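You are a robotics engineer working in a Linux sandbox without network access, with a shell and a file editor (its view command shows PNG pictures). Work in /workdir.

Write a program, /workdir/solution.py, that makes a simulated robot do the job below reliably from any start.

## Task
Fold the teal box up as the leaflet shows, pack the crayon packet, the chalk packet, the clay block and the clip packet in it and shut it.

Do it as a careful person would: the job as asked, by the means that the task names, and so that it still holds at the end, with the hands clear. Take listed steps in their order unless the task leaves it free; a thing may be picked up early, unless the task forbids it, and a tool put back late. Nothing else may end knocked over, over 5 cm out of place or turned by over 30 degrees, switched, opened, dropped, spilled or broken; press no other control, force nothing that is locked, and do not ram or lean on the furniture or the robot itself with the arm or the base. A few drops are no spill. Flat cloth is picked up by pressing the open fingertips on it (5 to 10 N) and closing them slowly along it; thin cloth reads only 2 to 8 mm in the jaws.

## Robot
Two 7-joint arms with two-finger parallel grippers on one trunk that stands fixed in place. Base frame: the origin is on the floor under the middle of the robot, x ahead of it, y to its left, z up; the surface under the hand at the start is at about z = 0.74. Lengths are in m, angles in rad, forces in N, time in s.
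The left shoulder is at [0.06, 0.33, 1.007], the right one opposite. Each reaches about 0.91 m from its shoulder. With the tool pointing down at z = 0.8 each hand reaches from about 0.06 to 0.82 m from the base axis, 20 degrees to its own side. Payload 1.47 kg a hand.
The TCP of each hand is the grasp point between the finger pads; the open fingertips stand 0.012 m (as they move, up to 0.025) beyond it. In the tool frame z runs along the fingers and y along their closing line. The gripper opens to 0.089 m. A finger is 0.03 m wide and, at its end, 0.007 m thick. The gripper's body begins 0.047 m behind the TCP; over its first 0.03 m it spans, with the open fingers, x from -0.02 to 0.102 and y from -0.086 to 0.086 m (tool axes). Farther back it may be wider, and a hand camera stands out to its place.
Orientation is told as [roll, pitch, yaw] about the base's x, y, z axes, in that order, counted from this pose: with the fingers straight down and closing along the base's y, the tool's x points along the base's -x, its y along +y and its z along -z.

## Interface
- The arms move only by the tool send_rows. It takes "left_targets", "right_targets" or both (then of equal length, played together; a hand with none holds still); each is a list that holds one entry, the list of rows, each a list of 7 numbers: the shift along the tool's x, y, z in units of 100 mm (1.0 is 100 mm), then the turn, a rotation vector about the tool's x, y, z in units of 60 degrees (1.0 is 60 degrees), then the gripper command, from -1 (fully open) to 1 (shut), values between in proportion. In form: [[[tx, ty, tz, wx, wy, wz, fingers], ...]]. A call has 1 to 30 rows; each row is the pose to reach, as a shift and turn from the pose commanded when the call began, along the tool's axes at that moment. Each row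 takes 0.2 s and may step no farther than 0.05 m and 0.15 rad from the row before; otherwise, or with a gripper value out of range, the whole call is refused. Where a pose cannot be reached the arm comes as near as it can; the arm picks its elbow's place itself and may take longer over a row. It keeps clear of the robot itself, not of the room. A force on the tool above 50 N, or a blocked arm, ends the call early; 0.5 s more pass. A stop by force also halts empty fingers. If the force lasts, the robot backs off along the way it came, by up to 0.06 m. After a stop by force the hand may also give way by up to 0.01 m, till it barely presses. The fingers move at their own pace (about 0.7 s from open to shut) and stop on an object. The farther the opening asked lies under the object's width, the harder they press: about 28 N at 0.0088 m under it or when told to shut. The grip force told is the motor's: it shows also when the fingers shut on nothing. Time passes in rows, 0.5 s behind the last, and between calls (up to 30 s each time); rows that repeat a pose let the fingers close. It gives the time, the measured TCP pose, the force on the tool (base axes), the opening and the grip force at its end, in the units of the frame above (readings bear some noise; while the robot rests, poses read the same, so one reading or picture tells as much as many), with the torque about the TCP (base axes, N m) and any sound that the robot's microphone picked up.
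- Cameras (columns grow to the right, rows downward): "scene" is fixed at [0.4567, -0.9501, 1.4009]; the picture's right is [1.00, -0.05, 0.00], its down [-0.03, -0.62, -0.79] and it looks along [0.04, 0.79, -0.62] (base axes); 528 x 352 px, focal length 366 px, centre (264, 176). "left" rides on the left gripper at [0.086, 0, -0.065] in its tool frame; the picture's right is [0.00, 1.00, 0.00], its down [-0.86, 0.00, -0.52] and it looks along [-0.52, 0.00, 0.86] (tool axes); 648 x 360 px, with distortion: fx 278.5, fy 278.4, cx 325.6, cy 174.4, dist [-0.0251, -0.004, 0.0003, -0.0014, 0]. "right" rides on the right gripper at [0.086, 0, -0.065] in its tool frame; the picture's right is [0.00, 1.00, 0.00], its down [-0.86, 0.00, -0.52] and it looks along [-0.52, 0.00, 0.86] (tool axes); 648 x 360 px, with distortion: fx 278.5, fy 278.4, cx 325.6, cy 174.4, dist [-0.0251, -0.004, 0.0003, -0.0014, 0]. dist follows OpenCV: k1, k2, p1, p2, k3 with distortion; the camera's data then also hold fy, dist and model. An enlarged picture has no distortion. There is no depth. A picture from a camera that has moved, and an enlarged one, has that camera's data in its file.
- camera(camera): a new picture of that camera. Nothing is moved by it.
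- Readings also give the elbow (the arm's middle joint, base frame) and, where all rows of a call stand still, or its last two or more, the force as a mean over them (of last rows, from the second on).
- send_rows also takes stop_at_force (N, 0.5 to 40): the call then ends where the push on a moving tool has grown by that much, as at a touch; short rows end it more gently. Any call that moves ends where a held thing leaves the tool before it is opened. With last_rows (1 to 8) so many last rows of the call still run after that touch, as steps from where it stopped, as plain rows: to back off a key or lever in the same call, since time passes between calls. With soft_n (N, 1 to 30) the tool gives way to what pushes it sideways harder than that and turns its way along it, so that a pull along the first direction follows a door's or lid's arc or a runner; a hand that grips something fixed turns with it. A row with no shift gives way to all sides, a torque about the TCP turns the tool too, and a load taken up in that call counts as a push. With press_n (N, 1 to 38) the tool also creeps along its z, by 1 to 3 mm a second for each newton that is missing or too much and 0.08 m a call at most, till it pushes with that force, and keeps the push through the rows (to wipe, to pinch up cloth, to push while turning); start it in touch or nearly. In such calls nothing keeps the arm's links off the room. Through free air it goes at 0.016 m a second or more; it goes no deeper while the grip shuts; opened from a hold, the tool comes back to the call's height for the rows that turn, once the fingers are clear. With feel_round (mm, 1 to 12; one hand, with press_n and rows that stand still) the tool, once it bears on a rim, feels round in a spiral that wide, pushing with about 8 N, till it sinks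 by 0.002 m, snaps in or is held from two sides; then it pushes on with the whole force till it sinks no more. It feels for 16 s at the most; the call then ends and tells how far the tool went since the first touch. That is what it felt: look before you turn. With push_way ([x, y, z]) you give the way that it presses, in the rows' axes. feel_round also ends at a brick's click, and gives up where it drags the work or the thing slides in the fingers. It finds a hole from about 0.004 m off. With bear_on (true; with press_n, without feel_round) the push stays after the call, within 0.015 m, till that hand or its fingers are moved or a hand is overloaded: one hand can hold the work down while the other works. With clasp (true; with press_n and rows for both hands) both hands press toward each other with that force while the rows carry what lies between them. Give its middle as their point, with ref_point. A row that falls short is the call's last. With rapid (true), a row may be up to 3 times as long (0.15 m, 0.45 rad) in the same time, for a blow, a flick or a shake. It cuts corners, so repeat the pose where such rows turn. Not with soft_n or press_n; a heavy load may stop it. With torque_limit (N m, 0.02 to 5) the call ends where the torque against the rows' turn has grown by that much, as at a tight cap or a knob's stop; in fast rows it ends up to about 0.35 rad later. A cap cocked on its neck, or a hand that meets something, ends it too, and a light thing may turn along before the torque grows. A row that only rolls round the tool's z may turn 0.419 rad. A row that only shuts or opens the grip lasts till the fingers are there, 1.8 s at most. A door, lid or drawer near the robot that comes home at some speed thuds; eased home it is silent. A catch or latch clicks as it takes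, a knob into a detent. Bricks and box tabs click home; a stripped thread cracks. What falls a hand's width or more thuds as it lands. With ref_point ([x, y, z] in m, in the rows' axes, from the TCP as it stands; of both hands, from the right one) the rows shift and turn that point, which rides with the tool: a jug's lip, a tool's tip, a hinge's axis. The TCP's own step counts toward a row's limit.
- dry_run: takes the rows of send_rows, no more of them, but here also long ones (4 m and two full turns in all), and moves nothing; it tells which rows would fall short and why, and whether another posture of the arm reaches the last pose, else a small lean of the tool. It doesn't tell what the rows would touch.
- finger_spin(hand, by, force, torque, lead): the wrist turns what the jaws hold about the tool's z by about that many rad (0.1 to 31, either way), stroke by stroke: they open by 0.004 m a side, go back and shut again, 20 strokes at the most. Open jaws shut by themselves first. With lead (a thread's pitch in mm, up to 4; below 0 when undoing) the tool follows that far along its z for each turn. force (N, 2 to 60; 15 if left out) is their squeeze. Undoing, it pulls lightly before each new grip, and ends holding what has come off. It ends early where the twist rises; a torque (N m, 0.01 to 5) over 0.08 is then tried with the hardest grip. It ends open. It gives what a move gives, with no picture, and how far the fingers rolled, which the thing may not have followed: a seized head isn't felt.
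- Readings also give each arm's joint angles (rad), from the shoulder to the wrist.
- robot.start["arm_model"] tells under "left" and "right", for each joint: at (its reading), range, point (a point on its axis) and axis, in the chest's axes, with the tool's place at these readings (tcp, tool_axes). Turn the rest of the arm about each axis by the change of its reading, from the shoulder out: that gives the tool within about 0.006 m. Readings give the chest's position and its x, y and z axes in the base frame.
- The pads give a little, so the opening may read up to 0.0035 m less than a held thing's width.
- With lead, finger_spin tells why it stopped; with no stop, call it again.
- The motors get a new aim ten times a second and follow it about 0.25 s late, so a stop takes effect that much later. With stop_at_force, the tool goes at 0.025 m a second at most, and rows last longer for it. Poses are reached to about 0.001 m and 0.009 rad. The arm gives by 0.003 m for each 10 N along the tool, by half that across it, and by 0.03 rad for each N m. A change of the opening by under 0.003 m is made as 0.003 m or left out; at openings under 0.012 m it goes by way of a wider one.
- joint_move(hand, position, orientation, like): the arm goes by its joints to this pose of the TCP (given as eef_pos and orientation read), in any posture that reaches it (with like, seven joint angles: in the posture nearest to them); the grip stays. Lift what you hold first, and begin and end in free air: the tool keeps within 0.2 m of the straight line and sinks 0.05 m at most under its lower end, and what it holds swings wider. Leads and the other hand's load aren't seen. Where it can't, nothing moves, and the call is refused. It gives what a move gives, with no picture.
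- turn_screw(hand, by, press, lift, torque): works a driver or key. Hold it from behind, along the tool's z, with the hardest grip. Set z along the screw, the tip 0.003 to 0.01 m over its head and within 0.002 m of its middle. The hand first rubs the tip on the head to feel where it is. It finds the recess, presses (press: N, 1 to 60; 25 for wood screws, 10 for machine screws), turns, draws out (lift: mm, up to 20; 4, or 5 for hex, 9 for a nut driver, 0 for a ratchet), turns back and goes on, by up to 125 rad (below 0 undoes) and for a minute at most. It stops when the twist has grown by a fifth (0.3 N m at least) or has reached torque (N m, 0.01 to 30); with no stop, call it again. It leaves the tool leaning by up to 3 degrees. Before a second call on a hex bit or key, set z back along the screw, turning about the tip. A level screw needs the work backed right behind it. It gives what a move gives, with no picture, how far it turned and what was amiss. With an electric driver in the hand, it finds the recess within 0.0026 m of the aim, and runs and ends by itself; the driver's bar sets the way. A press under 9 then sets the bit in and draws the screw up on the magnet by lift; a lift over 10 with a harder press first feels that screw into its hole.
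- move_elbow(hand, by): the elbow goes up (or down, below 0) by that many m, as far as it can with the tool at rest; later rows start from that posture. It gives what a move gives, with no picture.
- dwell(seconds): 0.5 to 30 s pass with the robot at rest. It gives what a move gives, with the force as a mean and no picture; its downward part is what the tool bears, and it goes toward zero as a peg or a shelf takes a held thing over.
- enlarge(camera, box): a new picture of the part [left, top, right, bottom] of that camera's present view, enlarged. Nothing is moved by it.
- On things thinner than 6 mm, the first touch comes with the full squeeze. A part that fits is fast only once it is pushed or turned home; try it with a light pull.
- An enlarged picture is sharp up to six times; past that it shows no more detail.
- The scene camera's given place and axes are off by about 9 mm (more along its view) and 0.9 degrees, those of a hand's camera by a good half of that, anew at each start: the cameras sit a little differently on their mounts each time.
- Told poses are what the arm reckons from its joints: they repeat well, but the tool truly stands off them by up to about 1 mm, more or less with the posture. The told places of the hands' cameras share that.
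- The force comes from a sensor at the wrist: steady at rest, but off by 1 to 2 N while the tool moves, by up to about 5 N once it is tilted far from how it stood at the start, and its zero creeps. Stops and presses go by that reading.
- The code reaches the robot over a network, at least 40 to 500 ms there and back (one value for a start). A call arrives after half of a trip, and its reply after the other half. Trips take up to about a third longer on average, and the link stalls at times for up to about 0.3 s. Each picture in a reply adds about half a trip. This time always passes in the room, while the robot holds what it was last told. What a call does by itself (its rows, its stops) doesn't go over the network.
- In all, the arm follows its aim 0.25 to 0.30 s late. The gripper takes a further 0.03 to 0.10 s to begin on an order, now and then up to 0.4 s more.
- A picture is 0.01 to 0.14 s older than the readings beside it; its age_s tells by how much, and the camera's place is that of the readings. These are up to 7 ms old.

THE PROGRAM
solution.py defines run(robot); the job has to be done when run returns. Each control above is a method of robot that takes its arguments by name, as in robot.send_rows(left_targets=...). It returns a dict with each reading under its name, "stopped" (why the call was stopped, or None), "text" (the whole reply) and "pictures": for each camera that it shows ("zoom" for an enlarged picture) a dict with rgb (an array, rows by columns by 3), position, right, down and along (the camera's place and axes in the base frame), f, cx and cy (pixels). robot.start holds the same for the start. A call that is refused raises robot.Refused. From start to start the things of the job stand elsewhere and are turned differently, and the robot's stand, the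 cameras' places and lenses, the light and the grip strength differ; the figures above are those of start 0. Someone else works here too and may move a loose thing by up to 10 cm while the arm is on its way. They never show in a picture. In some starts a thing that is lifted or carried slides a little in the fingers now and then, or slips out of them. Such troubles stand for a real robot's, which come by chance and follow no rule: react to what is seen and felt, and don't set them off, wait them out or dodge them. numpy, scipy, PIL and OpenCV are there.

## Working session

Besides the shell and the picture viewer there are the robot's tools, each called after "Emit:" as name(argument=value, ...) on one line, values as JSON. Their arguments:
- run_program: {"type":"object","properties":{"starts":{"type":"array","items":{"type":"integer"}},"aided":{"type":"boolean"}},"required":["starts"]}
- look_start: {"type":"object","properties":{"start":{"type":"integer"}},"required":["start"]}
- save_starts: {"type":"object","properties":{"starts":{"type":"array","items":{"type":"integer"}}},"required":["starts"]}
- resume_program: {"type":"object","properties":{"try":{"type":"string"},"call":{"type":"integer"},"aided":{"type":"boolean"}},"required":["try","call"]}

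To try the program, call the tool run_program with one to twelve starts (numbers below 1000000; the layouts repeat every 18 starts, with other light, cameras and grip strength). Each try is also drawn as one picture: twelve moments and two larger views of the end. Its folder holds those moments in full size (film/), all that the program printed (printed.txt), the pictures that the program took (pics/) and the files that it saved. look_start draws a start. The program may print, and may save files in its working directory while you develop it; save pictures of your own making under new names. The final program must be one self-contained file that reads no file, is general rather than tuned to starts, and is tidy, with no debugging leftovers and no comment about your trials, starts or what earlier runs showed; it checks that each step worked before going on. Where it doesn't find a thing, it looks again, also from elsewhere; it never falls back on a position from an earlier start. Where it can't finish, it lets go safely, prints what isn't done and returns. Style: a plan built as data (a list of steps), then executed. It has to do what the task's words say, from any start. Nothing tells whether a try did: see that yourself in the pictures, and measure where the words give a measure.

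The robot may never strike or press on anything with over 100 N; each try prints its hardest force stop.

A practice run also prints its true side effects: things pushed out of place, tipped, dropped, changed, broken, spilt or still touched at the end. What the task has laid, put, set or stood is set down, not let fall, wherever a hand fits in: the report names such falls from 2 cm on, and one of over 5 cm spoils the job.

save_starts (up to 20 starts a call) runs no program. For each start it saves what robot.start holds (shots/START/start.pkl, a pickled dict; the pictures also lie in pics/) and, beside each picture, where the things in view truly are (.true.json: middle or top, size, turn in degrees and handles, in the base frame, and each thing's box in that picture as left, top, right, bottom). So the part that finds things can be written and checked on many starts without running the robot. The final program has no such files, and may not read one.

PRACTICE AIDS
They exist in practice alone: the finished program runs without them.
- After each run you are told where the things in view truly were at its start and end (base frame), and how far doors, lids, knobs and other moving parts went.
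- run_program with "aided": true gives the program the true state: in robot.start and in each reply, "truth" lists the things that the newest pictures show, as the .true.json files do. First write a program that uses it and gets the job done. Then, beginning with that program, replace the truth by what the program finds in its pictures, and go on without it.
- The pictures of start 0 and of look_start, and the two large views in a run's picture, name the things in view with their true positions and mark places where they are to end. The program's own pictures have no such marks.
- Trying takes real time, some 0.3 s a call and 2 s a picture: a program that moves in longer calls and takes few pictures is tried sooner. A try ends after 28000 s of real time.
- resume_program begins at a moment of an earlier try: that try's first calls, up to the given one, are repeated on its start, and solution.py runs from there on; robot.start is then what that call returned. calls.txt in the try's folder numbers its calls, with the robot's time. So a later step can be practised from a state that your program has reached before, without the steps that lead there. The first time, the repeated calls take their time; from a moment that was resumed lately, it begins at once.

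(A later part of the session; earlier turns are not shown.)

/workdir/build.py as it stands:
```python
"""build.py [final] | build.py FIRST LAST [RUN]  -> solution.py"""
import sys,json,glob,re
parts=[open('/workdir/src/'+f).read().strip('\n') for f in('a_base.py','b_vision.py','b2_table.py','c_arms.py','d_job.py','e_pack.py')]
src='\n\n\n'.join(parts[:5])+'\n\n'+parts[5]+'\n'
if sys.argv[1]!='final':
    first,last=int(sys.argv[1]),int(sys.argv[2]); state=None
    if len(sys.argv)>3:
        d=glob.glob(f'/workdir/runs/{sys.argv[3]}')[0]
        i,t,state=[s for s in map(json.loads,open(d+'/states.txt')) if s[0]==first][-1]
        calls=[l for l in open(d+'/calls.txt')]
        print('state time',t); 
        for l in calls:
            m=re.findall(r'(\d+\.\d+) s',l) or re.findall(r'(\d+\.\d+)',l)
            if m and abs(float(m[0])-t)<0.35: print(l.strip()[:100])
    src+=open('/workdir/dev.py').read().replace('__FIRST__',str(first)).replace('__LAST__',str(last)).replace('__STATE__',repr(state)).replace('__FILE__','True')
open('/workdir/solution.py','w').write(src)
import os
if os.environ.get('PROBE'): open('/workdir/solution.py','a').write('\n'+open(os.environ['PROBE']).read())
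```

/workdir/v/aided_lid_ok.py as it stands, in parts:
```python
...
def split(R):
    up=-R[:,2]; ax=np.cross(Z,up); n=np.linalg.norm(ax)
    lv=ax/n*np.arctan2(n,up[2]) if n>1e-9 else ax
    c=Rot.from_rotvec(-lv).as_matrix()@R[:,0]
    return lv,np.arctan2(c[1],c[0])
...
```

View /workdir/v/end.png

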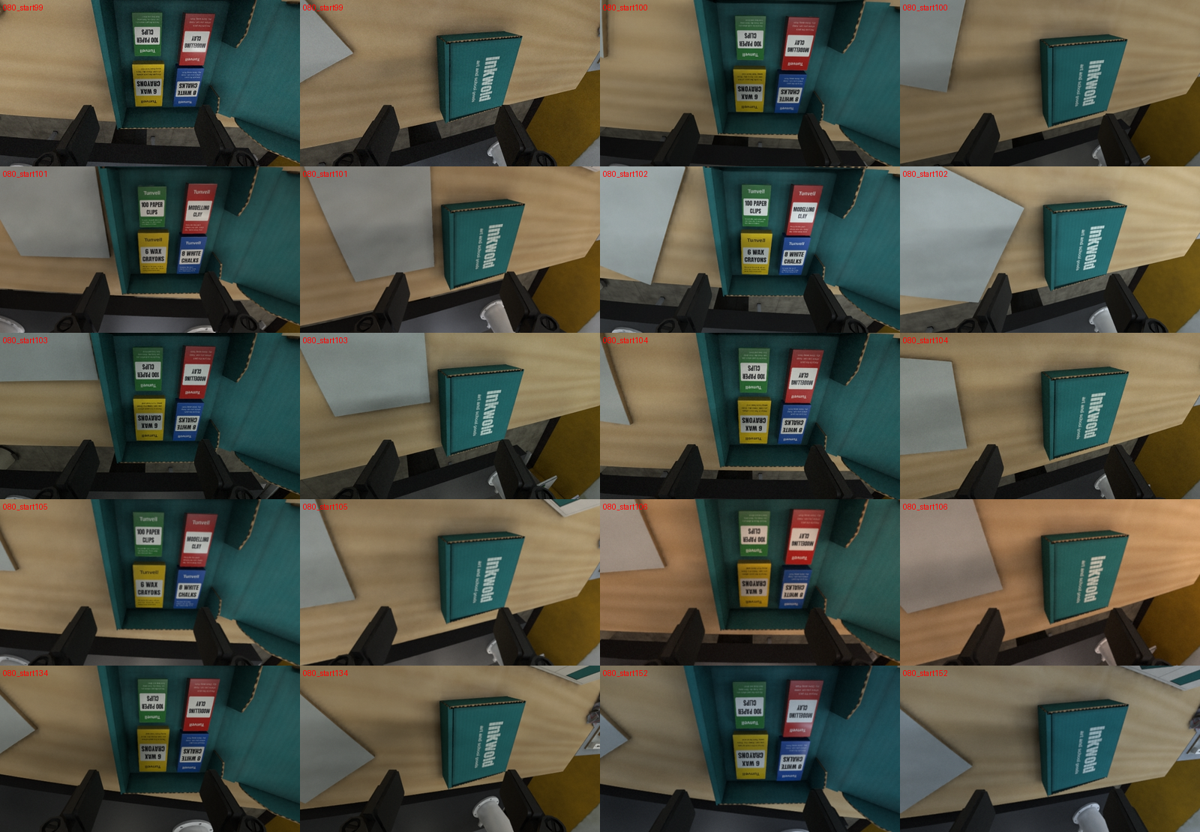

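```bash
cd /workdir && P=($(ls runs/080_start105/pics/*.png | grep -v /000_ | sort)); python3 - <<'E'
import glob
from PIL import Image,ImageDraw
d='runs/080_start105'
P=sorted(f for f in glob.glob(d+'/pics/*.png') if '/000_' not in f)
C=[l.split() for l in open(d+'/calls.txt') if 'camera' in l]
want=[46,60,71,96,113,151,187]
W=Image.new('RGB',(4*400,2*222))
for k,c in enumerate(want):
    i=[int(x[0]) for x in C].index(c); im=Image.open(P[i]).convert('RGB').resize((400,222)); ImageDraw.Draw(im).text((4,4),f'call {c} {C[i][1]}s',fill='red'); W.paste(im,(k%4*400,k//4*222))
W.save('v/m.png')
E
```

```text
(no output)
```

View /workdir/v/m.png

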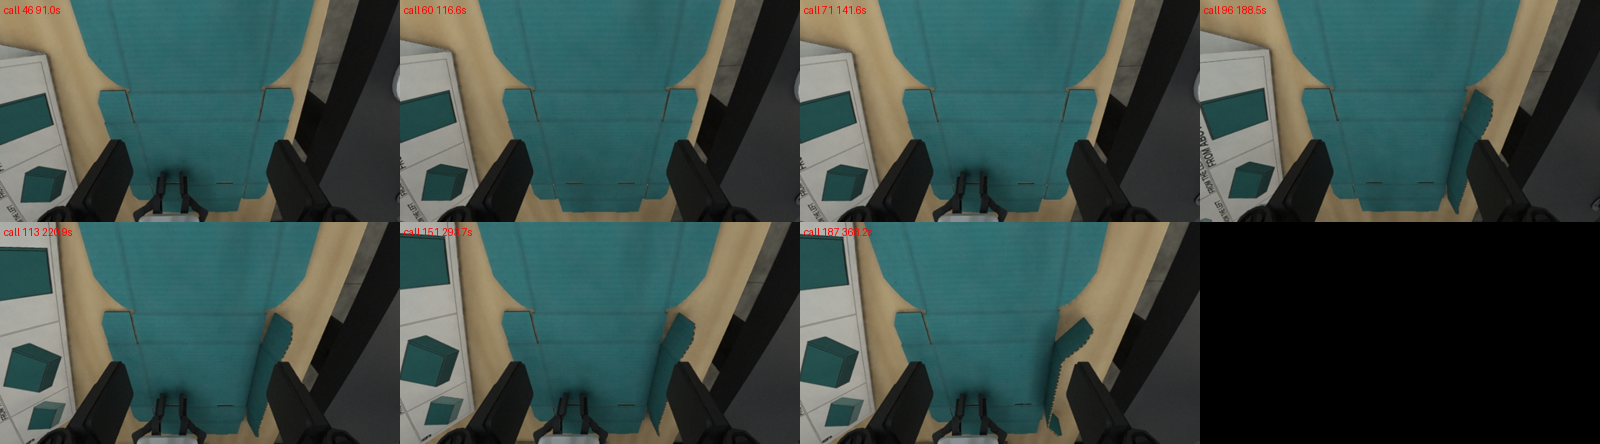

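```bash
cd /workdir && python3 build.py 0 9; cat vt.py | head -20; cat ev2.py
```

```text
import json,glob,numpy as np,cv2,time,sys
exec(open('/workdir/src/a_base.py').read()); exec(open('/workdir/src/b_vision.py').read())
np.set_printoptions(precision=2,suppress=True,linewidth=200)
def pic(f):
    p=json.load(open(f[:-4]+'.json')); p['rgb']=cv2.imread(f)[...,::-1].copy(); return p
def draw(box,view,scale=1):
    im=np.uint8(np.clip(view.rgb*1.3,0,255))[...,::-1].copy(); im=cv2.resize(im,None,fx=scale,fy=scale)
    i,pt,px,n=box.silhouette(view); off=find_edges(view,px,n,3)
    for p,o in zip(px,off): cv2.circle(im,tuple(int(x) for x in ((p+.5)*scale-.5)*8),8,(0,255,255) if np.isfinite(o) else (255,0,255),-1,cv2.LINE_AA,3)
    return im
exec(open('/workdir/src/b2_table.py').read())
"""ev2.py RUN..: Job.sees_box on the logged looks with states"""
from lk import *
from multiprocessing import Pool
exec(open('src/c_arms.py').read()); exec(open('src/d_job.py').read())
def one(a):
    run,n=a
    l,v=load(run,n)
    if not l['truth'] or not l['states']: return None
    j=Job.__new__(Job); j.box=Box(l['place'],l['angles']); j.doubt=l['doubt']; j.setbacks=0
    j.states=[s for s in l['states'] if len(s)>1 or max(s.values())<=100]
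    ok=j.sees_box(v); b=j.box
    d={k:(round(b.angles[k]),round(l['now'][k])) for k in l['states'][0] if k in l['now']}
    return run,n,l['step'],ok,np.round(b.place[:2]-l['truth'][:2],1),round(b.error,2),round(mismatch(b,v)),d
if __name__=='__main__':
    jobs=[]
    for run in sys.argv[1:]:
        run=run.replace('runs/','')
        seen={int(m) for m in re.findall(r'LOOK #(\d+)',open(f'runs/{run}/log.txt').read())}
        jobs+=[(run,n) for n in sorted(seen) if n>8]
    R=[r for r in Pool(2).map(one,jobs) if r]
    print(len(R))
    for r in R:
        if not r[3] or r[6]>800 or abs(r[4]).max()>4 or any(abs(a-b)>(8 if 'ear' in k or k in('wall top','inner wall') else 4) for k,(a,b) in r[7].items()): print(*r)
```

Emit:
run_program(starts=[100,105], aided=true)

```text
start 100: the program ran to its end; ended at 351 s after 169 calls; force stops 0; side effects: art box is still touched; picture: runs/081_start100/film.png
truly, at the start (base frame, m): teal box middle [0.45, -0.154, 0.741], turned -161.0 degrees; crayon packet middle [0.69, 0.14, 0.757], turned 66.0 degrees; teal box inside top [0.45, -0.155, 0.743], turned -161.0 degrees; chalk packet middle [0.726, 0.223, 0.759], turned 66.0 degrees; clay block middle [0.57, 0.192, 0.758], turned 66.0 degrees; clip packet middle [0.607, 0.275, 0.758], turned 66.0 degrees; teal box front wall middle [0.413, -0.046, 0.741], turned to -0.0 degrees (shut 90.0, open 0.0); teal box wall top middle [0.404, -0.018, 0.741], turned to -0.0 degrees (shut 90.0, open 0.0); teal box inner wall middle [0.394, 0.01, 0.741], turned to -0.0 degrees (shut 90.0, open 0.0); teal box right front ear middle [0.292, -0.088, 0.741], turned to -0.0 degrees (shut 90.0, open 0.0); teal box right side middle [0.328, -0.195, 0.741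], turned to 0.0 degrees (shut 90.0, open 0.0); teal box left front ear middle [0.535, -0.006, 0.741], turned to -0.0 degrees (shut 90.0, open 0.0); teal box left side middle [0.571, -0.113, 0.741], turned to 0.0 degrees (shut 90.0, open 0.0); teal box back wall middle [0.486, -0.261, 0.741], turned to -0.0 degrees (shut 90.0, open 0.0); teal box right back ear middle [0.364, -0.301, 0.741], turned to 0.0 degrees (shut 90.0, open 0.0); teal box left back ear middle [0.607, -0.219, 0.741], turned to 0.0 degrees (shut 90.0, open 0.0)
truly, at the end (base frame, m): teal box middle [0.482, -0.098, 0.741], turned -179.0 degrees; crayon packet middle [0.69, 0.14, 0.757], turned 66.0 degrees; teal box inside top [0.482, -0.1, 0.743], turned -179.0 degrees; chalk packet middle [0.726, 0.223, 0.759], turned 66.0 degrees; clay block middle [0.57, 0.192, 0.758], turned 66.0 degrees; clip packet middle [0.607, 0.275, 0.758], turned 66.0 degrees; teal box back wall middle [0.483, -0.211, 0.742], turned to 0.3 degrees (shut 90.0, open 0.0); teal box right back ear middle [0.41, -0.184, 0.769], turned to 87.4 degrees (shut 90.0, open 0.0); teal box left back ear middle [0.557, -0.182, 0.77], turned to 87.0 degrees (shut 90.0, open 0.0); teal box right side middle [0.379, -0.099, 0.768], turned to 87.7 degrees (shut 90.0, open 0.0); teal box left side middle [0.585, -0.096, 0.768], turned to 86.3 degrees (shut 90.0, open 0.0); teal box inner wall middle [0.48, 0.033, 0.809], turned to 7.5 degrees (shut 90.0, open 0.0); teal box right front ear middle [0.407, -0.015, 0.769], turned to 87.8 degrees (shut 90.0, open 0.0); teal box left front ear middle [0.555, -0.012, 0.77], turned to 87.6 degrees (shut 90.0, open 0.0); teal box front wall middle [0.48, 0.009, 0.759], turned to 41.1 degrees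 (shut 90.0, open 0.0); teal box lid middle [0.485, -0.319, 0.742], turned to -0.3 degrees (shut 90.0, open 0.0)
truly, parts that move: teal box front wall turns from 90 (shut) to 0 (open) degrees: -0 at the start, -0.6 to 82.7 on the way, 41.1 at the end; teal box wall top turns from 90 (shut) to 0 (open) degrees: -0 at the start, -0.3 to 68.1 on the way, 35.2 at the end; teal box inner wall turns from 90 (shut) to 0 (open) degrees: -0 at the start, -2.3 to 19.7 on the way, 7.5 at the end; teal box right front ear turns from 90 (shut) to 0 (open) degrees: -0 at the start, -41.7 to 150.4 on the way, 87.8 at the end; teal box right side turns from 90 (shut) to 0 (open) degrees: 0 at the start, 0 to 150.1 on the way, 87.7 at the end; teal box left front ear turns from 90 (shut) to 0 (open) degrees: -0 at the start, -25.9 to 150.1 on the way, 87.6 at the end; teal box left side turns from 90 (shut) to 0 (open) degrees: 0 at the start, 0 to 145.6 on the way, 86.3 at the end; teal box back wall turns from 90 (shut) to 0 (open) degrees: -0 at the start, -0.5 to 1.6 on the way, 0.3 at the end
The box is folded, packed and shut.

start 105: the program ran to its end; ended at 480 s after 235 calls; force stops 0; side effects: art box is still touched; picture: runs/081_start105/film.png
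truly, at the start (base frame, m): teal box middle [0.421, -0.174, 0.741], turned 176.0 degrees; crayon packet middle [0.499, 0.286, 0.757], turned -88.0 degrees; teal box inside top [0.421, -0.176, 0.743], turned 176.0 degrees; chalk packet middle [0.502, 0.196, 0.759], turned -88.0 degrees; clay block middle [0.629, 0.29, 0.758], turned -88.0 degrees; clip packet middle [0.632, 0.2, 0.758], turned -88.0 degrees; teal box front wall middle [0.429, -0.061, 0.741], turned to -0.0 degrees (shut 90.0, open 0.0); teal box wall top middle [0.431, -0.031, 0.741], turned to -0.0 degrees (shut 90.0, open 0.0); teal box inner wall middle [0.433, -0.002, 0.741], turned to -0.0 degrees (shut 90.0, open 0.0); teal box left front ear middle [0.556, -0.07, 0.741], turned to -0.0 degrees (shut 90.0, open 0.0); teal box left side middle [0.549, -0.183, 0.741], turned to 0.0 degrees (shut 90.0, open 0.0); teal box right front ear middle [0.301, -0.053, 0.741], turned to -0.0 degrees (shut 90.0, open 0.0); teal box right side middle [0.293, -0.165, 0.741], turned to 0.0 degrees (shut 90.0, open 0.0); teal box back wall middle [0.413, -0.287, 0.741], turned to -0.0 degrees (shut 90.0, open 0.0); teal box left back ear middle [0.541, -0.295, 0.741], turned to 0.0 degrees (shut 90.0, open 0.0); teal box right back ear middle [0.285, -0.277, 0.741], turned to 0.0 degrees (shut 90.0, open 0.0)
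truly, at the end (base frame, m): teal box middle [0.429, -0.183, 0.741], turned 179.0 degrees; crayon packet middle [0.499, 0.286, 0.757], turned -88.0 degrees; teal box inside top [0.429, -0.185, 0.743], turned 179.0 degrees; chalk packet middle [0.502, 0.196, 0.759], turned -88.0 degrees; clay block middle [0.629, 0.29, 0.758], turned -88.0 degrees; teal box back wall middle [0.427, -0.297, 0.741], turned to 0.1 degrees (shut 90.0, open 0.0); teal box right back ear middle [0.354, -0.266, 0.769], turned to 88.0 degrees (shut 90.0, open 0.0); teal box left back ear middle [0.501, -0.27, 0.769], turned to 87.4 degrees (shut 90.0, open 0.0); teal box right side middle [0.327, -0.181, 0.768], turned to 87.7 degrees (shut 90.0, open 0.0); teal box left side middle [0.532, -0.186, 0.768], turned to 87.1 degrees (shut 90.0, open 0.0); teal box inner wall middle [0.433, -0.052, 0.809], turned to 8.4 degrees (shut 90.0, open 0.0); teal box right front ear middle [0.358, -0.097, 0.769], turned to 87.1 degrees (shut 90.0, open 0.0); teal box left front ear middle [0.505, -0.101, 0.769], turned to 87.5 degrees (shut 90.0, open 0.0); teal box front wall middle [0.432, -0.076, 0.759], turned to 40.6 degrees (shut 90.0, open 0.0); teal box lid middle [0.424, -0.404, 0.741], turned to -0.1 degrees (shut 90.0, open 0.0); teal box wall top middle [0.433, -0.056, 0.779], turned to 34.9 degrees (shut 90.0, open 0.0)
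truly, parts that move: teal box front wall turns from 90 (shut) to 0 (open) degrees: -0 at the start, -0.1 to 82.6 on the way, 40.6 at the end; teal box wall top turns from 90 (shut) to 0 (open) degrees: -0 at the start, -0.3 to 67.7 on the way, 34.9 at the end; teal box inner wall turns from 90 (shut) to 0 (open) degrees: -0 at the start, -1.4 to 21.4 on the way, 8.4 at the end; teal box left front ear turns from 90 (shut) to 0 (open) degrees: -0 at the start, -27.9 to 149.9 on the way, 87.5 at the end; teal box left side turns from 90 (shut) to 0 (open) degrees: 0 at the start, 0 to 146.7 on the way, 87.1 at the end; teal box right front ear turns from 90 (shut) to 0 (open) degrees: -0 at the start, -33.2 to 149.3 on the way, 87.1 at the end; teal box right side turns from 90 (shut) to 0 (open) degrees: 0 at the start, 0 to 148 on the way, 87.7 at the end; teal box back wall turns from 90 (shut) to 0 (open) degrees: -0 at the start, -0.7 to 1 on the way, 0.1 at the end
Could not fold the front wall up: the box does not look as expected
Could not fold the front wall up: the box does not look as expected
Could not fold the front wall up: the box does not look as expected
Could not fold the front wall up: the box does not look as expected
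The box is folded, packed and shut.
```

```bash
cd /workdir && cp final_080.py solution.py && ls && wc -l src/*.py && cat lg.sh && ls runs | tail -20
```

```text
__pycache__
body.py
bp.py
build.py
d_job_open_stroke.py
dev.py
e1.py
ed.py
endv.py
ev.py
ev2.py
final_075.py
final_080.py
head.py
hs.py
lg.sh
lib0.py
lib1.py
lk.py
main.py
mk9.sh
mock.py
mont.py
p1.py
p2.py
p2b.py
p3.py
pics
probe1.py
ps.py
pst.py
rect.py
res.py
runs
sh.sh
shots
solution.py
src
src_bak_051
src_bak_066
src_bak_075
src_bak_080
start0
t1.py
t10.py
t11.py
t12.py
t13.py
t14.py
t15.py
t16.py
t2.py
t3.py
t4.py
t5.py
t6.py
t7.py
t8.py
t9.py
tail.py
tm.py
topv.py
truthlib.py
v
vt.py
  108 src/a_base.py
  156 src/b2_table.py
  283 src/b_vision.py
  173 src/c_arms.py
  515 src/d_job.py
  265 src/e_pack.py
   15 src/survey_main.py
 1515 total
#!/bin/bash
# lg.sh RUN [FROM TO]: short log, or the full log between two times
if [ -z "$2" ]; then grep -E "FAILED|UNWIND|BADLOOK|out of reach|50 N|short" runs/$1/log.txt | cut -c1-150; grep STEP runs/$1/log.txt | awk '{printf "%s@%s ", $3, $1}'; echo
else awk -v a=$2 -v b=$3 '$1>=a && $1<=b' runs/$1/log.txt | grep -vE "_go_on|held thing|release:" | cut -c1-150; fi
076_start95
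076_start96
076_start97
076_start98
077_start98
078_start116
078_start98
079_start96
080_start100
080_start101
080_start102
080_start103
080_start104
080_start105
080_start106
080_start134
080_start152
080_start99
081_start100
081_start105
```

```bash
cd /workdir && cat src/d_job.py
```

```text
# ---------------------------------------------------------------- the job

Hold = namedtuple("Hold", "hand spot lean width camera", defaults=(30, None))
Crease = namedtuple("Crease", "prise_at lift_at push_at camera push rest lean dwell")
# The outline that has to be clear; points (hand, spot, limit) that must not lie too far from that
# hand's shoulder, and ones that must not lie too near to it; how far the box may be turned; and
# where a fingertip feels for the table, so that it must not come down on the table's edge.
Room = namedtuple("Room", "outline farthest nearest most_yaw footing")

CREASES = {
    "right side": Crease(50, 50, -20, -V, 162, 83, 12, 8),
    "left side": Crease(50, 50, -20, -V, 167, 83, 12, 8),
    "left wing": Crease(-215, -262, -262, -V, 168, 86, 12, 5),
    "right wing": Crease(-215, -262, -262, -V, 167, 86, 12, 5),
    "flap": Crease(0, 0, 0, U, 121, 55, 20, 3),
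}
ROOM_FOR_FRONT = Room([(30, 232), (110, 218), (195, 150), (195, -150), (155, -290), (95, -361), (-95, -361),
                       (-155, -290), (-195, -150), (-195, 150), (-110, 218), (-30, 232)],
                      [("left", (0, 50), 690), ("right", (160, 50), 660)],
                      [("right", (-200, 50), 225), ("right", (-160, 0), 215), ("right", (-110, -135), 215)],
                      8, (-160, 50))
ROOM_FOR_WING = Room([(120, 110), (150, 60), (195, -170), (195, -300), (95, -361), (-95, -361), (-155, -290),
                      (-120, 110)], [("left", (-45, -180), 770)], [("right", (0, -200), 200)], 12, (148, -215))
ROOM_FOR_LID = Room([(120, 110), (150, 60), (130, -300), (95, -390), (-95, -390), (-195, -300), (-195, -170),
                     (-120, 110)], [("left", (48, -38), 690), ("left", (50, -175), 800), ("left", (0, -180), 770)],
                    [("right", (-190, -262), 232), ("right", (-152, -215), 225)], 16, (-148, -215))
OVERVIEW = {"left": (480, 230, 1090), "right": (460, -230, 1090)}
CALIBRATION = {"right": ((V, (0, -150, 170)), (U, (0, -20, 150)), (-V, (0, -170, 170))),
               "left": ((V, (0, 190, 170)), (-V, (-20, 120, 190)), (U, (-20, 110, 150)))}
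FRONT = ("front wall", "wall top", "inner wall")
FRONT_STATES = {"rolled": (90, 85, 94), "raised": (42, 32, 8), "straighter": (42, 20, 6), "sprung": (51, 56, 38),
                "bent": (42, 48, 16), "curled": (0, 25, 8), "prised": (0, 12, 0), "flat": (0, 0, 0)}
BACK = ("back wall", "lid")
BACK_STATES = {"raised": (41, 6), "low": (33, 6), "high": (49, 8), "sagged": (22, 6), "lifted": (13, 6),
               "flat": (0, 0)}
LID_STATES = {"shut": (89, 92), "ajar": (85, 80), "gaping": (70, 60), "sprung": (50, 45), "pushed": (48, 25),
              "raised": (41, 6)}
MISMATCH_LIMIT = 1300
CARRY = 70


class Job:
    def __init__(self, robot):
        self.robot, self.arms = robot, Arms(robot)
        self.mounts = {hand: Mount() for hand in HANDS}
        self.box = None
        self.states = []    # how the panels being folded may have come to stand
        self.doubt = {}     # how far the panels' angles may be off
        self.setbacks = 0   # how often the present step has failed
        self.table = self.room = self.home = None
        self.edge_margin = 12
        self.held = self.carried = None
        self.push = {}
        self.placings = dict.fromkeys(PACKETS.values(), 0)
        self.finger_room = dict.fromkeys(PACKETS.values(), 19)

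    def at(self, axes, point, anchor=(0, 0, 0)):
        """The tool pose that brings the tool's `anchor` to a point of the box frame."""
        return self.box.pose @ frame(axes, np.asarray(point, float) - axes @ anchor)

    def way(self, direction):
        return self.box.pose[:3, :3] @ direction

    def in_box(self, points):
        return carry(np.linalg.inv(self.box.pose), points)

    def follow(self, hand, path, **options):
        if not self.arms.move(hand, path, **options):
            raise Failed(f"the {hand} hand was stopped: {self.arms.reply['stopped'] or 'out of reach'}")

    def has_card(self, hand):
        return 1 < self.arms.width(hand) < 6

    @property
    def lid_is_up(self):
        return self.box.angles["back wall"] > 10

    # ------------------------------------------------------------ looking

    def view(self, hand):
        return View(self.robot.camera(camera=hand)["pictures"][hand], self.mounts[hand])

    def overview(self, hand, shift=(0, 0, 0), tilt=31):
        self.arms.travel(hand, frame(aim(U, -tilt * U), np.add(OVERVIEW[hand], shift)), OPEN, height=300)
        return self.view(hand)

    def lookout(self, hand, hold=None):
        """A pose at the hand's own end of the box, from where it sees the box."""
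        hold = hold or self.held
        if hand == "left":
            pose = self.at(aim(U, 20 * V), (75, 135, 200))
            stretch = (pose[:3, 3] - SHOULDER[hand]) * (1, 1, 0)
            return shifted(pose, min(0, 690 - np.linalg.norm(stretch)) * unit(stretch))
        if self.lid_is_up:
            return self.at(aim(-V), (0, -260, 260))
        return self.at(aim(-V), (0, min(-170, hold.spot[1] - 160) if hold else -170, 170))

    def stand_by(self, *hands):
        self.station({hand: (self.lookout(hand), OPEN) for hand in hands})

    def station(self, goals):
        """Takes the hands to their poses and openings; the one that makes way for the other goes first."""
        def leeway(hand):
            return np.linalg.norm(goals[hand][0][:2, 3] - self.arms.aimed[OTHER[hand]][:2, 3])

        for hand in sorted(goals, key=leeway, reverse=True):
            height = min(goals[hand][0][2, 3] - TABLE, 260 if hand == "right" else 170)
            self.arms.settle(hand, *goals[hand], height=max(height, 110))

    def begin(self, names, states):
        """Notes which panels are about to be folded, and how they may come to stand."""
        self.states = [dict(zip(names, state)) for state in states]
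        self.doubt.update(dict.fromkeys(names, 10))

    def finish(self, doubt):
        for name in self.states[0]:
            self.doubt[name] = doubt
        self.doubt = {name: value for name, value in self.doubt.items() if value}
        self.states = []

    def fit(self, box, view, slack):
        """Fits the box in the state that suits the picture best, and as it is expected to stand."""
        guesses = [box, *map(box.folded, self.states)]
        best = np.argmin([mismatch(guess, view) + 15 * index for index, guess in enumerate(guesses)])
        fitted = [fit_box(guesses[index], [view], self.doubt, (slack, slack / 2, slack / 4, 3), slack)
                  for index in ((best, 0) if best else (0,))]
        return min(fitted, key=lambda candidate: mismatch(candidate, view))

    def search(self, view, yaws):
        box = search_box(self.box and self.box.angles, view, yaws)
        return box and self.fit(box, view, 30)

    def fits(self, box, view, leeway=1):
        leeway *= 1 + self.setbacks / 3
        return box is not None and box.error < 1.5 * leeway and mismatch(box, view) < MISMATCH_LIMIT * leeway

    def sees_box(self, view):
        """Brings the box up to date from a picture, if that shows it well enough."""
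        box = self.fit(self.box, view, 16)
        if not self.fits(box, view):
            box = self.search(view, self.box.place[2] + np.arange(-40, 41, 10))
            if not self.fits(box, view):
                return False
        self.box = box
        return True

    def look(self, hand, expected=()):
        """Looks at the box; `expected` are the angles that the panels being folded should have now."""
        if expected:
            self.box.angles.update(zip(self.states[0], expected))
        if not self.sees_box(self.view(hand)):
            raise Failed("the box does not look as expected")

    def check_home(self):
        if self.box.distance(self.home) > 35:
            raise Failed("the box has left its place")

    def find_box(self):
        """Finds the box from above, wherever it lies. Gives each hand's overview, and one of the table's edge."""
        yaws = self.box.place[2] + np.arange(-45, 46, 15) if self.table else np.arange(0, 360, 15)
        for shift in ((0, 0, 0), (50, 80, 30), (-50, -100, 30)):
            views = {hand: self.overview(hand, shift) for hand in HANDS}
            for view in (views["right"], views["left"]):
                box = self.search(view, yaws)
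                if self.fits(box, view, leeway=3):
                    self.box = box
                    return {**views, "edge": self.overview("right", tilt=20)}
        raise Failed("the box was not found")

    def survey(self):
        """Finds the blank, and from it how each camera sits on its hand."""
        self.mounts = {hand: Mount() for hand in HANDS}
        overviews, places = self.find_box(), {}
        for hand, spots in CALIBRATION.items():
            views = [overviews[hand]]
            for camera, point in spots:
                self.arms.travel(hand, frame(aim(camera), carry(self.box.pose, point)), OPEN)
                views.append(self.view(hand))
            box = fit_box(self.box, views, {}, (20, 10, 5, 3, 3), mount=self.mounts[hand])
            if not all(self.fits(box, view) for view in views):
                raise Failed("the pictures of the blank do not agree")
            self.box, places[hand] = box, box.place
        if self.box.distance(places["right"]) > 12:
            raise Failed("the cameras do not agree")
        for hand in HANDS:
            self.mounts[hand].in_room[:2] = (places[OTHER[hand]] - places[hand])[:2] / 2
        self.table = TableMap(overviews.values(), self.box, self.edge_margin)

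    # ------------------------------------------------------------ holding and sliding

    def bearing_on(self, hold, height):
        """The pose that has the holding fingers' lowest corner `height` above the table."""
        axes = aim(-hold.lean if hold.camera is None else hold.camera, hold.lean)
        return self.at(axes, (*hold.spot, height), flank(axes, hold.lean, hold.width))

    def hold(self, hold):
        """Presses the card to the table with one hand, and takes the other to where it can watch."""
        if hold is self.held:
            return
        self.release()
        hand, watcher = hold.hand, OTHER[hold.hand]

        def check_place():
            planned = self.box.place
            self.look(watcher)
            self.check_home()
            if self.box.distance(planned) > 15:
                raise Failed("the box has moved")

        self.station({watcher: (self.lookout(watcher, hold), OPEN), hand: (self.bearing_on(hold, 70), hold.width)})
        check_place()
        free = self.bearing_on(hold, 8)
        self.follow(hand, [(free, hold.width)], speed=60, stop_at_force=8)
        unloaded = self.arms.force(hand)[2]
        # The arm yields away from its shoulder under load, so it presses slightly toward it.
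        down = -Z - 0.4 * unit((free[:3, 3] - SHOULDER[hand]) * (1, 1, 0))
        touching = shifted(free, -5 * Z)
        self.arms.pressing[hand] = (free, free)
        self.held = hold
        self.follow(hand, [(touching, hold.width), (shifted(touching, 8 * down), hold.width)], speed=25, rest=2)
        force = self.arms.force(hand)[2] - unloaded
        pressed = shifted(touching, (8 + np.clip((30 - force) / max(force / 7, 1.1), 0, 19)) * down)
        self.follow(hand, [(pressed, hold.width)], speed=25, rest=2)
        self.arms.pressing[hand] = (free, pressed)
        if self.arms.force(hand)[2] - unloaded < 15:
            raise Failed("the holding hand does not press")
        check_place()

    def release(self):
        self.held = None
        for hand in list(self.arms.pressing):
            free, _ = self.arms.pressing.pop(hand)
            opening = self.arms.opening[hand]
            self.arms.move(hand, [(free, opening), (shifted(free, 65 * Z), opening)], speed=80)

    def make_room(self, room):
        """Moves the box to where the hands have room around it and can reach it."""
        self.room = room
        self.release()
        goal = self.table.best_place(room)
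        for tolerance in (2, 3, 5, 8, 12, 16):
            self.stand_by(*HANDS)
            self.look("left" if self.lid_is_up else "right")
            trouble = self.table.trouble(np.array([self.box.place, goal]), room)
            if trouble[0] < trouble[1] + tolerance or self.box.distance(goal) < 2 + tolerance:
                self.home = self.box.place
                return
            if self.box.angles["front wall"] > 80:
                self.tow(goal)
            else:
                self.drag(goal)
        raise Failed("the box does not slide into place")

    def slide(self, hands, goal, overshoot, speed):
        """Moves the hands as if they were fixed to the box while it goes to the goal."""
        start = self.box.place
        step = np.append(goal[:2] - start[:2], wrapped(goal[2] - start[2]))
        parts = np.linspace(0, 1 + overshoot, 2 + int(self.box.distance(goal) / 20))[1:]
        moves = [table_frame(*start + part * step) @ np.linalg.inv(self.box.pose) for part in parts]
        self.arms.move_both({hand: [(move @ self.arms.aimed[hand], self.arms.opening[hand]) for move in moves]
                             for hand in hands}, speed=speed, rest=1)
        self.box = Box(start + step, self.box.angles)

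    def drag(self, goal):
        """Drags the card under the fingertips of both hands; it lags a little, for it follows only friction."""
        front = 170 if self.box.angles["front wall"] < 10 else 20
        back = next((v for v in (-320, -280, -230) if carry(self.box.pose, v * V)[0] > self.table.edge + 45), -170)

        def fingertips(height):
            return {hand: [(self.at(aim(camera), (0, v, height), tip(60)), 60)]
                    for hand, camera, v in (("left", U, front), ("right", -V, back))}

        self.station({hand: path[0] for hand, path in fingertips(70).items()})
        if not self.arms.move_both(fingertips(8), speed=60, stop_at_force=8):
            raise Failed("a hand landed on something")
        self.arms.move_both(fingertips(-2), speed=30)
        self.slide(HANDS, goal, 0.08 + 4 / self.box.distance(goal), speed=25)
        self.arms.move_both(fingertips(70), speed=120)

    def tow(self, goal):
        """Takes the box by its front wall and slides it."""
        hand = "left"

        def astride(height, width):
            return [(self.at(aim(U), (0, 83.5, height), tip(10)), width)]

        self.arms.travel(hand, *astride(70, 40)[0])
        self.follow(hand, astride(32, 40), speed=60, stop_at_force=5)
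        if not 5 < self.arms.grip(hand, 0) < 15:
            raise Failed("the front wall was missed")
        self.slide([hand], goal, 0, speed=50)
        self.arms.grip(hand, 36)
        self.arms.nudge(hand, 50 * Z, speed=100)

    # ------------------------------------------------------------ folding

    def prise(self, hand, edge, outward, camera, arc, force, width, away):
        """Presses a finger pad against a flat panel's edge, lifts the edge along the arc and lets it go."""
        axes = aim(camera, 6 * outward)
        finger = pad(axes, outward, width)
        self.arms.travel(hand, self.at(axes, edge + 6 * outward + 12 * Z, finger), width)
        beside = self.at(axes, edge + 6 * outward - 3 * Z, finger)
        self.follow(hand, [(beside, width)], speed=25, rest=1, stop_at_force=30)
        on_table = shifted(beside, (self.arms.pose(hand)[2, 3] - beside[2, 3] - 0.3) * Z)
        start = shifted(on_table, self.way(-8 * outward))
        self.follow(hand, [(on_table, width), (start, width)], speed=25)
        path = [(shifted(start, self.way(inward * -outward + up * Z)), width) for inward, up in arc]
        self.follow(hand, path, wait=7, press_n=force, push_way=list(start[:3, :3].T @ self.way(-outward)))
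        overrun = (path[-1][0][:3, 3] - self.arms.pose(hand)[:3, 3]) @ self.way(outward)
        if overrun > 25:
            self.edge_margin = min(self.edge_margin + 3, 21)    # the finger may have met the table's edge
            raise Failed("the edge slipped off the finger")
        self.arms.nudge(hand, self.way(away), speed=80, rest=1)
        self.arms.recount(hand)

    def crease(self, name):
        """Folds a side, a wing or the flap so far over that it springs back to where it belongs."""
        hand, panel, crease = "right", PANELS[name], CREASES[name]
        outward, length = panel.outward, panel.length
        across = 1 - np.abs(outward) - Z
        hinge = panel.hinge * np.abs(outward)
        axes = aim(crease.camera, crease.lean * outward)

        def touch(angle, extra=(0, 0, 0)):
            """The pad lifts the panel's edge first; past upright its tip pushes on the panel's back."""
            along = np.interp(angle, (45, 120), (crease.lift_at, crease.push_at))
            back = hinge + along * across + CARD / 2 * (Z + raised(outward, angle - 90))
            edge = back + length * raised(outward, angle)
            if angle < 90 - crease.lean:
                point = edge + axes[:, 2] * min(14, edge[2] - 4)
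            else:
                point = edge - 14 * raised(outward, angle)
            return self.at(axes, point + extra, pad(axes, outward, 30)), 30

        def sweep(first, last):
            return [touch(angle) for angle in np.linspace(first, last, int(abs(last - first) / 12) + 2)]

        def bypass():
            """Goes round the holding hand."""
            if across[1]:
                point = hinge + (length + 5) * outward + 130 * Z + min(-130, self.held.spot[1] - 120) * V
                self.arms.travel(hand, self.at(aim(crease.camera), point), 44)

        self.begin([name], [[angle] for angle in sorted(range(0, 101, 10), key=lambda a: abs(a - crease.rest))])
        if self.box.angles[name] < crease.rest:
            bypass()
            start = max(18, self.box.angles[name])
            if self.box.angles[name] < 18:
                angles = np.radians([1.5, 3.5, 6, 9, 13, 17, 22, 27, 32, 37, 42])
                arc = zip(length * (1 - np.cos(angles)), length * np.sin(angles))
                self.prise(hand, hinge + crease.prise_at * across + length * outward, outward, crease.camera,
                           arc, 14, 44, 28 * outward - 10 * Z)
                self.follow(hand, [touch(start, 9 * outward)], speed=80)
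            else:
                self.arms.travel(hand, touch(start, 12 * outward)[0], 30)
            for ear in (child for child in PANELS if PANELS[child].parent == name):
                self.box.angles[ear], self.doubt[ear] = -16, 15
            push, end = self.push.get(name, crease.push), crease.rest - 10
            self.follow(hand, sweep(start, push), speed=80, rest=1)
            self.arms.dwell(crease.dwell)
            self.follow(hand, sweep(push, end) + [touch(end, 45 * Z)], speed=100)
            bypass()
            self.stand_by(hand)
            self.look(hand, [crease.rest + 4])
            lack = crease.rest - self.box.angles[name]
            if lack > 0:
                if lack < 20:
                    self.push[name] = min(push + 1.2 * (lack + 1), crease.push + 12)
                raise Failed(f"the {name} stands at only {self.box.angles[name]:.0f} degrees")
        self.finish(doubt=2)

    def twist_ear(self, name):
        """Takes an ear by its upper edge and turns it about its hinge, well past square."""
        hand, ear = "right", PANELS[name]
        outward = PANELS[ear.parent].outward
        sense = np.cross(outward, ear.outward)[2]
        axes = aim(-sense * V, 2 * outward)

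        def grasp(angle, width, height=29):
            swing = turn(-axes[:, 2], sense * angle)
            return self.at(swing @ axes, ear.hinge - height * axes[:, 2] + 52 * swing @ ear.outward, tip(0)), width

        self.begin([name], [[angle] for angle in range(-40, 91, 10)])
        start = max(self.box.angles[name], -20)
        self.arms.travel(hand, grasp(start, 56, 66)[0], 56)
        self.follow(hand, [grasp(start, 56)], speed=80, stop_at_force=8)
        self.follow(hand, [grasp(start, 0)], rest=3)
        if not self.has_card(hand):
            raise Failed(f"the {name} was missed")
        self.follow(hand, [grasp(angle, 0) for angle in np.linspace(start, 150, 23)], rest=25)
        kept = self.has_card(hand)
        self.follow(hand, [grasp(angle, 0) for angle in np.linspace(150, 90, 9)[1:]])
        self.follow(hand, [grasp(90, 24)], rest=1)
        self.follow(hand, [grasp(90, 24, 72)], speed=100)
        self.stand_by(hand)
        self.look(hand, [85])
        if self.box.angles[name] < 60 or not kept:
            raise Failed(f"the {name} did not fold in")
        self.box.angles[name] = 87
        self.finish(doubt=0)

    def raise_front(self):
        """Curls the inner wall up, takes it between the fingers and pulls the front wall up by it."""
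        hand, hinge = "left", PANELS["front wall"].hinge

        def grasp(angle, lean, width=0, height=31):
            point = hinge + 53.1 * raised(V, angle) + (height - 2.5 * min(1, angle / 30)) * raised(V, 90 - lean)
            return self.at(aim(U, lean * V), point, tip(0)), width

        self.begin(FRONT, FRONT_STATES.values())
        if self.box.angles["front wall"] > 25:
            return
        if self.box.angles["wall top"] < 9:
            heights = np.array([1.5, 3, 5, *range(8, 53, 4)])
            self.prise(hand, 196.5 * V, V, U, zip(0.0085 * heights ** 2, heights), 15, 36, 42 * V - 25 * Z)
        axes = aim(U, 15 * V)
        curl = [(self.at(axes, (0, v, z), pad(axes, V, 36)), 36)
                for v, z in ((206, 22), (203, 3), (192, 3), (187, 7), (181, 19), (171, 30), (159, 38), (149, 41))]
        self.arms.travel(hand, *curl[0], height=25 if self.box.angles["wall top"] < 9 else 110)
        self.follow(hand, curl[1:], speed=60, rest=1)
        self.follow(hand, [grasp(0, 15, 24, 40), grasp(0, 15, 16), grasp(0, 15)], rest=3)
        if not self.has_card(hand):
            raise Failed("the inner wall was missed")
        self.follow(hand, [grasp(angle, 15 - angle / 6) for angle in np.linspace(0, 90, 13)], speed=80, rest=5)
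        # Bending the inner wall inward while the front wall sinks back creases the wall's top.
        inward = next((lean for lean in range(-30, -10, 2) if is_in_reach(hand, grasp(22, lean)[0])), -10)
        self.arms.move(hand, [grasp(90 - 68 * part, inward * part) for part in np.linspace(0, 1, 9)],
                       speed=80, rest=10, chances=0)
        self.follow(hand, [grasp(32, inward / 2 - 5), grasp(38, -10), grasp(38, -10, 30)], speed=80, rest=3)
        self.follow(hand, [grasp(38, -10, 30, 76)], speed=100)
        self.stand_by(hand)
        self.look(hand, FRONT_STATES["raised"])
        if self.box.angles["front wall"] < 25:
            raise Failed("the front wall did not come up")

    def roll_front(self):
        """Pushes the front wall upright, rolls the inner wall down inside it and clicks its tabs home."""
        hand = "left"

        def stroke(*waypoints):
            return [(self.at(aim(U, lean * V), (0, v, z), pad(aim(U, lean * V), -V, width)), width)
                    for v, z, width, lean in waypoints]

        self.begin(FRONT, FRONT_STATES.values())
        if self.box.angles["front wall"] < 80:
            self.arms.clicks = 0
            self.arms.travel(hand, *stroke((185, 58, 50, 25))[0])
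            self.follow(hand, stroke((150, 58, 50, 25), (110, 68, 50, 35), (80, 79, 52, 45)), speed=80)
            self.follow(hand, stroke((57, 79, 52, 47), (50, 69, 51, 34), (47, 57, 49, 22), (47, 46, 46, 14),
                                     (49, 35, 43, 9), (53, 23, 39, 5), (57, 13, 35, 0), (60, 6, 32, 0)),
                        speed=40, rest=1)
            for pinch in ((65, 5, 25, 0), (72, 6, 18, 0), (82, 8, 0, 0), (85, 12, 0, 0), (87, 16, 0, 0),
                          (89, 20, 0, 0)):
                self.follow(hand, stroke(pinch), speed=50, rest=2)
                if self.arms.width(hand) < 13:
                    break
            self.follow(hand, stroke((68, 14, 30, 0)), speed=80, rest=1)
            self.follow(hand, stroke((68, 80, 30, 0)), speed=80)
            self.stand_by(hand)
            self.look(hand, FRONT_STATES["rolled"])
            if self.box.angles["front wall"] < 80:
                raise Failed("the inner wall sprang back")
        self.arms.travel(hand, self.at(aim(V), (0, 82, 64), tip(60)), 60, height=100)
        for height in (52, 46, 42):
            self.follow(hand, [(self.at(aim(V), (0, 82, height), tip(60)), 60)], speed=30, rest=2)
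            if height < 50 and self.arms.clicks >= 2:
                break
        self.arms.nudge(hand, 40 * Z, speed=80)
        self.stand_by(hand)
        self.look(hand, FRONT_STATES["rolled"])
        if not self.arms.clicks or self.box.angles["front wall"] < 80:
            raise Failed("the tabs did not click home")
        self.box.angles.update(zip(FRONT, FRONT_STATES["rolled"]))
        self.finish(doubt=0)

    @staticmethod
    def on_lid(angle, reach):
        """A point on the lid's outer face; the back wall takes up the first 90 degrees of `angle`."""
        return (PANELS["back wall"].hinge + 53.1 * raised(-V, min(angle, 90)) + reach * raised(-V, angle)
                + CARD / 2 * raised(-V, angle - 90))

    def raise_back(self):
        """Lifts lid and back wall by the flap, then pushes them upright to crease the back wall."""
        hand, pusher = "right", aim(-V, -25 * V)

        def grasp(angle, width=0, height=18):
            axes = aim(U, (angle - 20) * V)
            point = PANELS["back wall"].hinge + 215.5 * raised(-V, angle) - height * axes[:, 2]
            return self.at(axes, point, tip(0)), width

        def push(angle, extra=(0, 0, 0)):
            point = self.on_lid(angle, 162.5) + 28 * pusher[:, 2] if angle < 65 else self.on_lid(angle, 134.5)
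            return self.at(pusher, point + extra, flank(pusher, V, 50)), 50

        self.begin(BACK, BACK_STATES.values())
        if not self.lid_is_up:
            self.arms.travel(hand, grasp(0, 46, 58)[0], 46)
            self.follow(hand, [grasp(0, 46)], speed=80, stop_at_force=8)
            self.follow(hand, [grasp(0)], rest=3)
            if not self.has_card(hand):
                raise Failed("the flap was missed")
            self.follow(hand, [grasp(angle) for angle in np.linspace(0, 62, 11)], speed=120, rest=1)
            self.follow(hand, [grasp(angle) for angle in (50, 40, 30)] + [grasp(30, 50)], speed=100, rest=1)
            self.follow(hand, [grasp(30, 50, 65)], speed=100)
            self.box.angles.update(zip(BACK, BACK_STATES["lifted"]))
        start = self.box.angles["back wall"] + self.box.angles["lid"] - 2
        self.arms.travel(hand, push(start, -35 * V)[0], 50, height=220)
        self.follow(hand, [push(angle) for angle in np.linspace(start, 105, 13)], speed=120, rest=8)
        self.follow(hand, [push(angle) for angle in np.linspace(105, 40, 10)] + [push(40, -30 * V)], speed=150)
        self.release()
        self.stand_by(*HANDS)
        self.look("left", BACK_STATES["raised"])
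        if self.box.angles["back wall"] < 25:
            raise Failed("the back wall did not stay up")
        self.finish(doubt=5)
```

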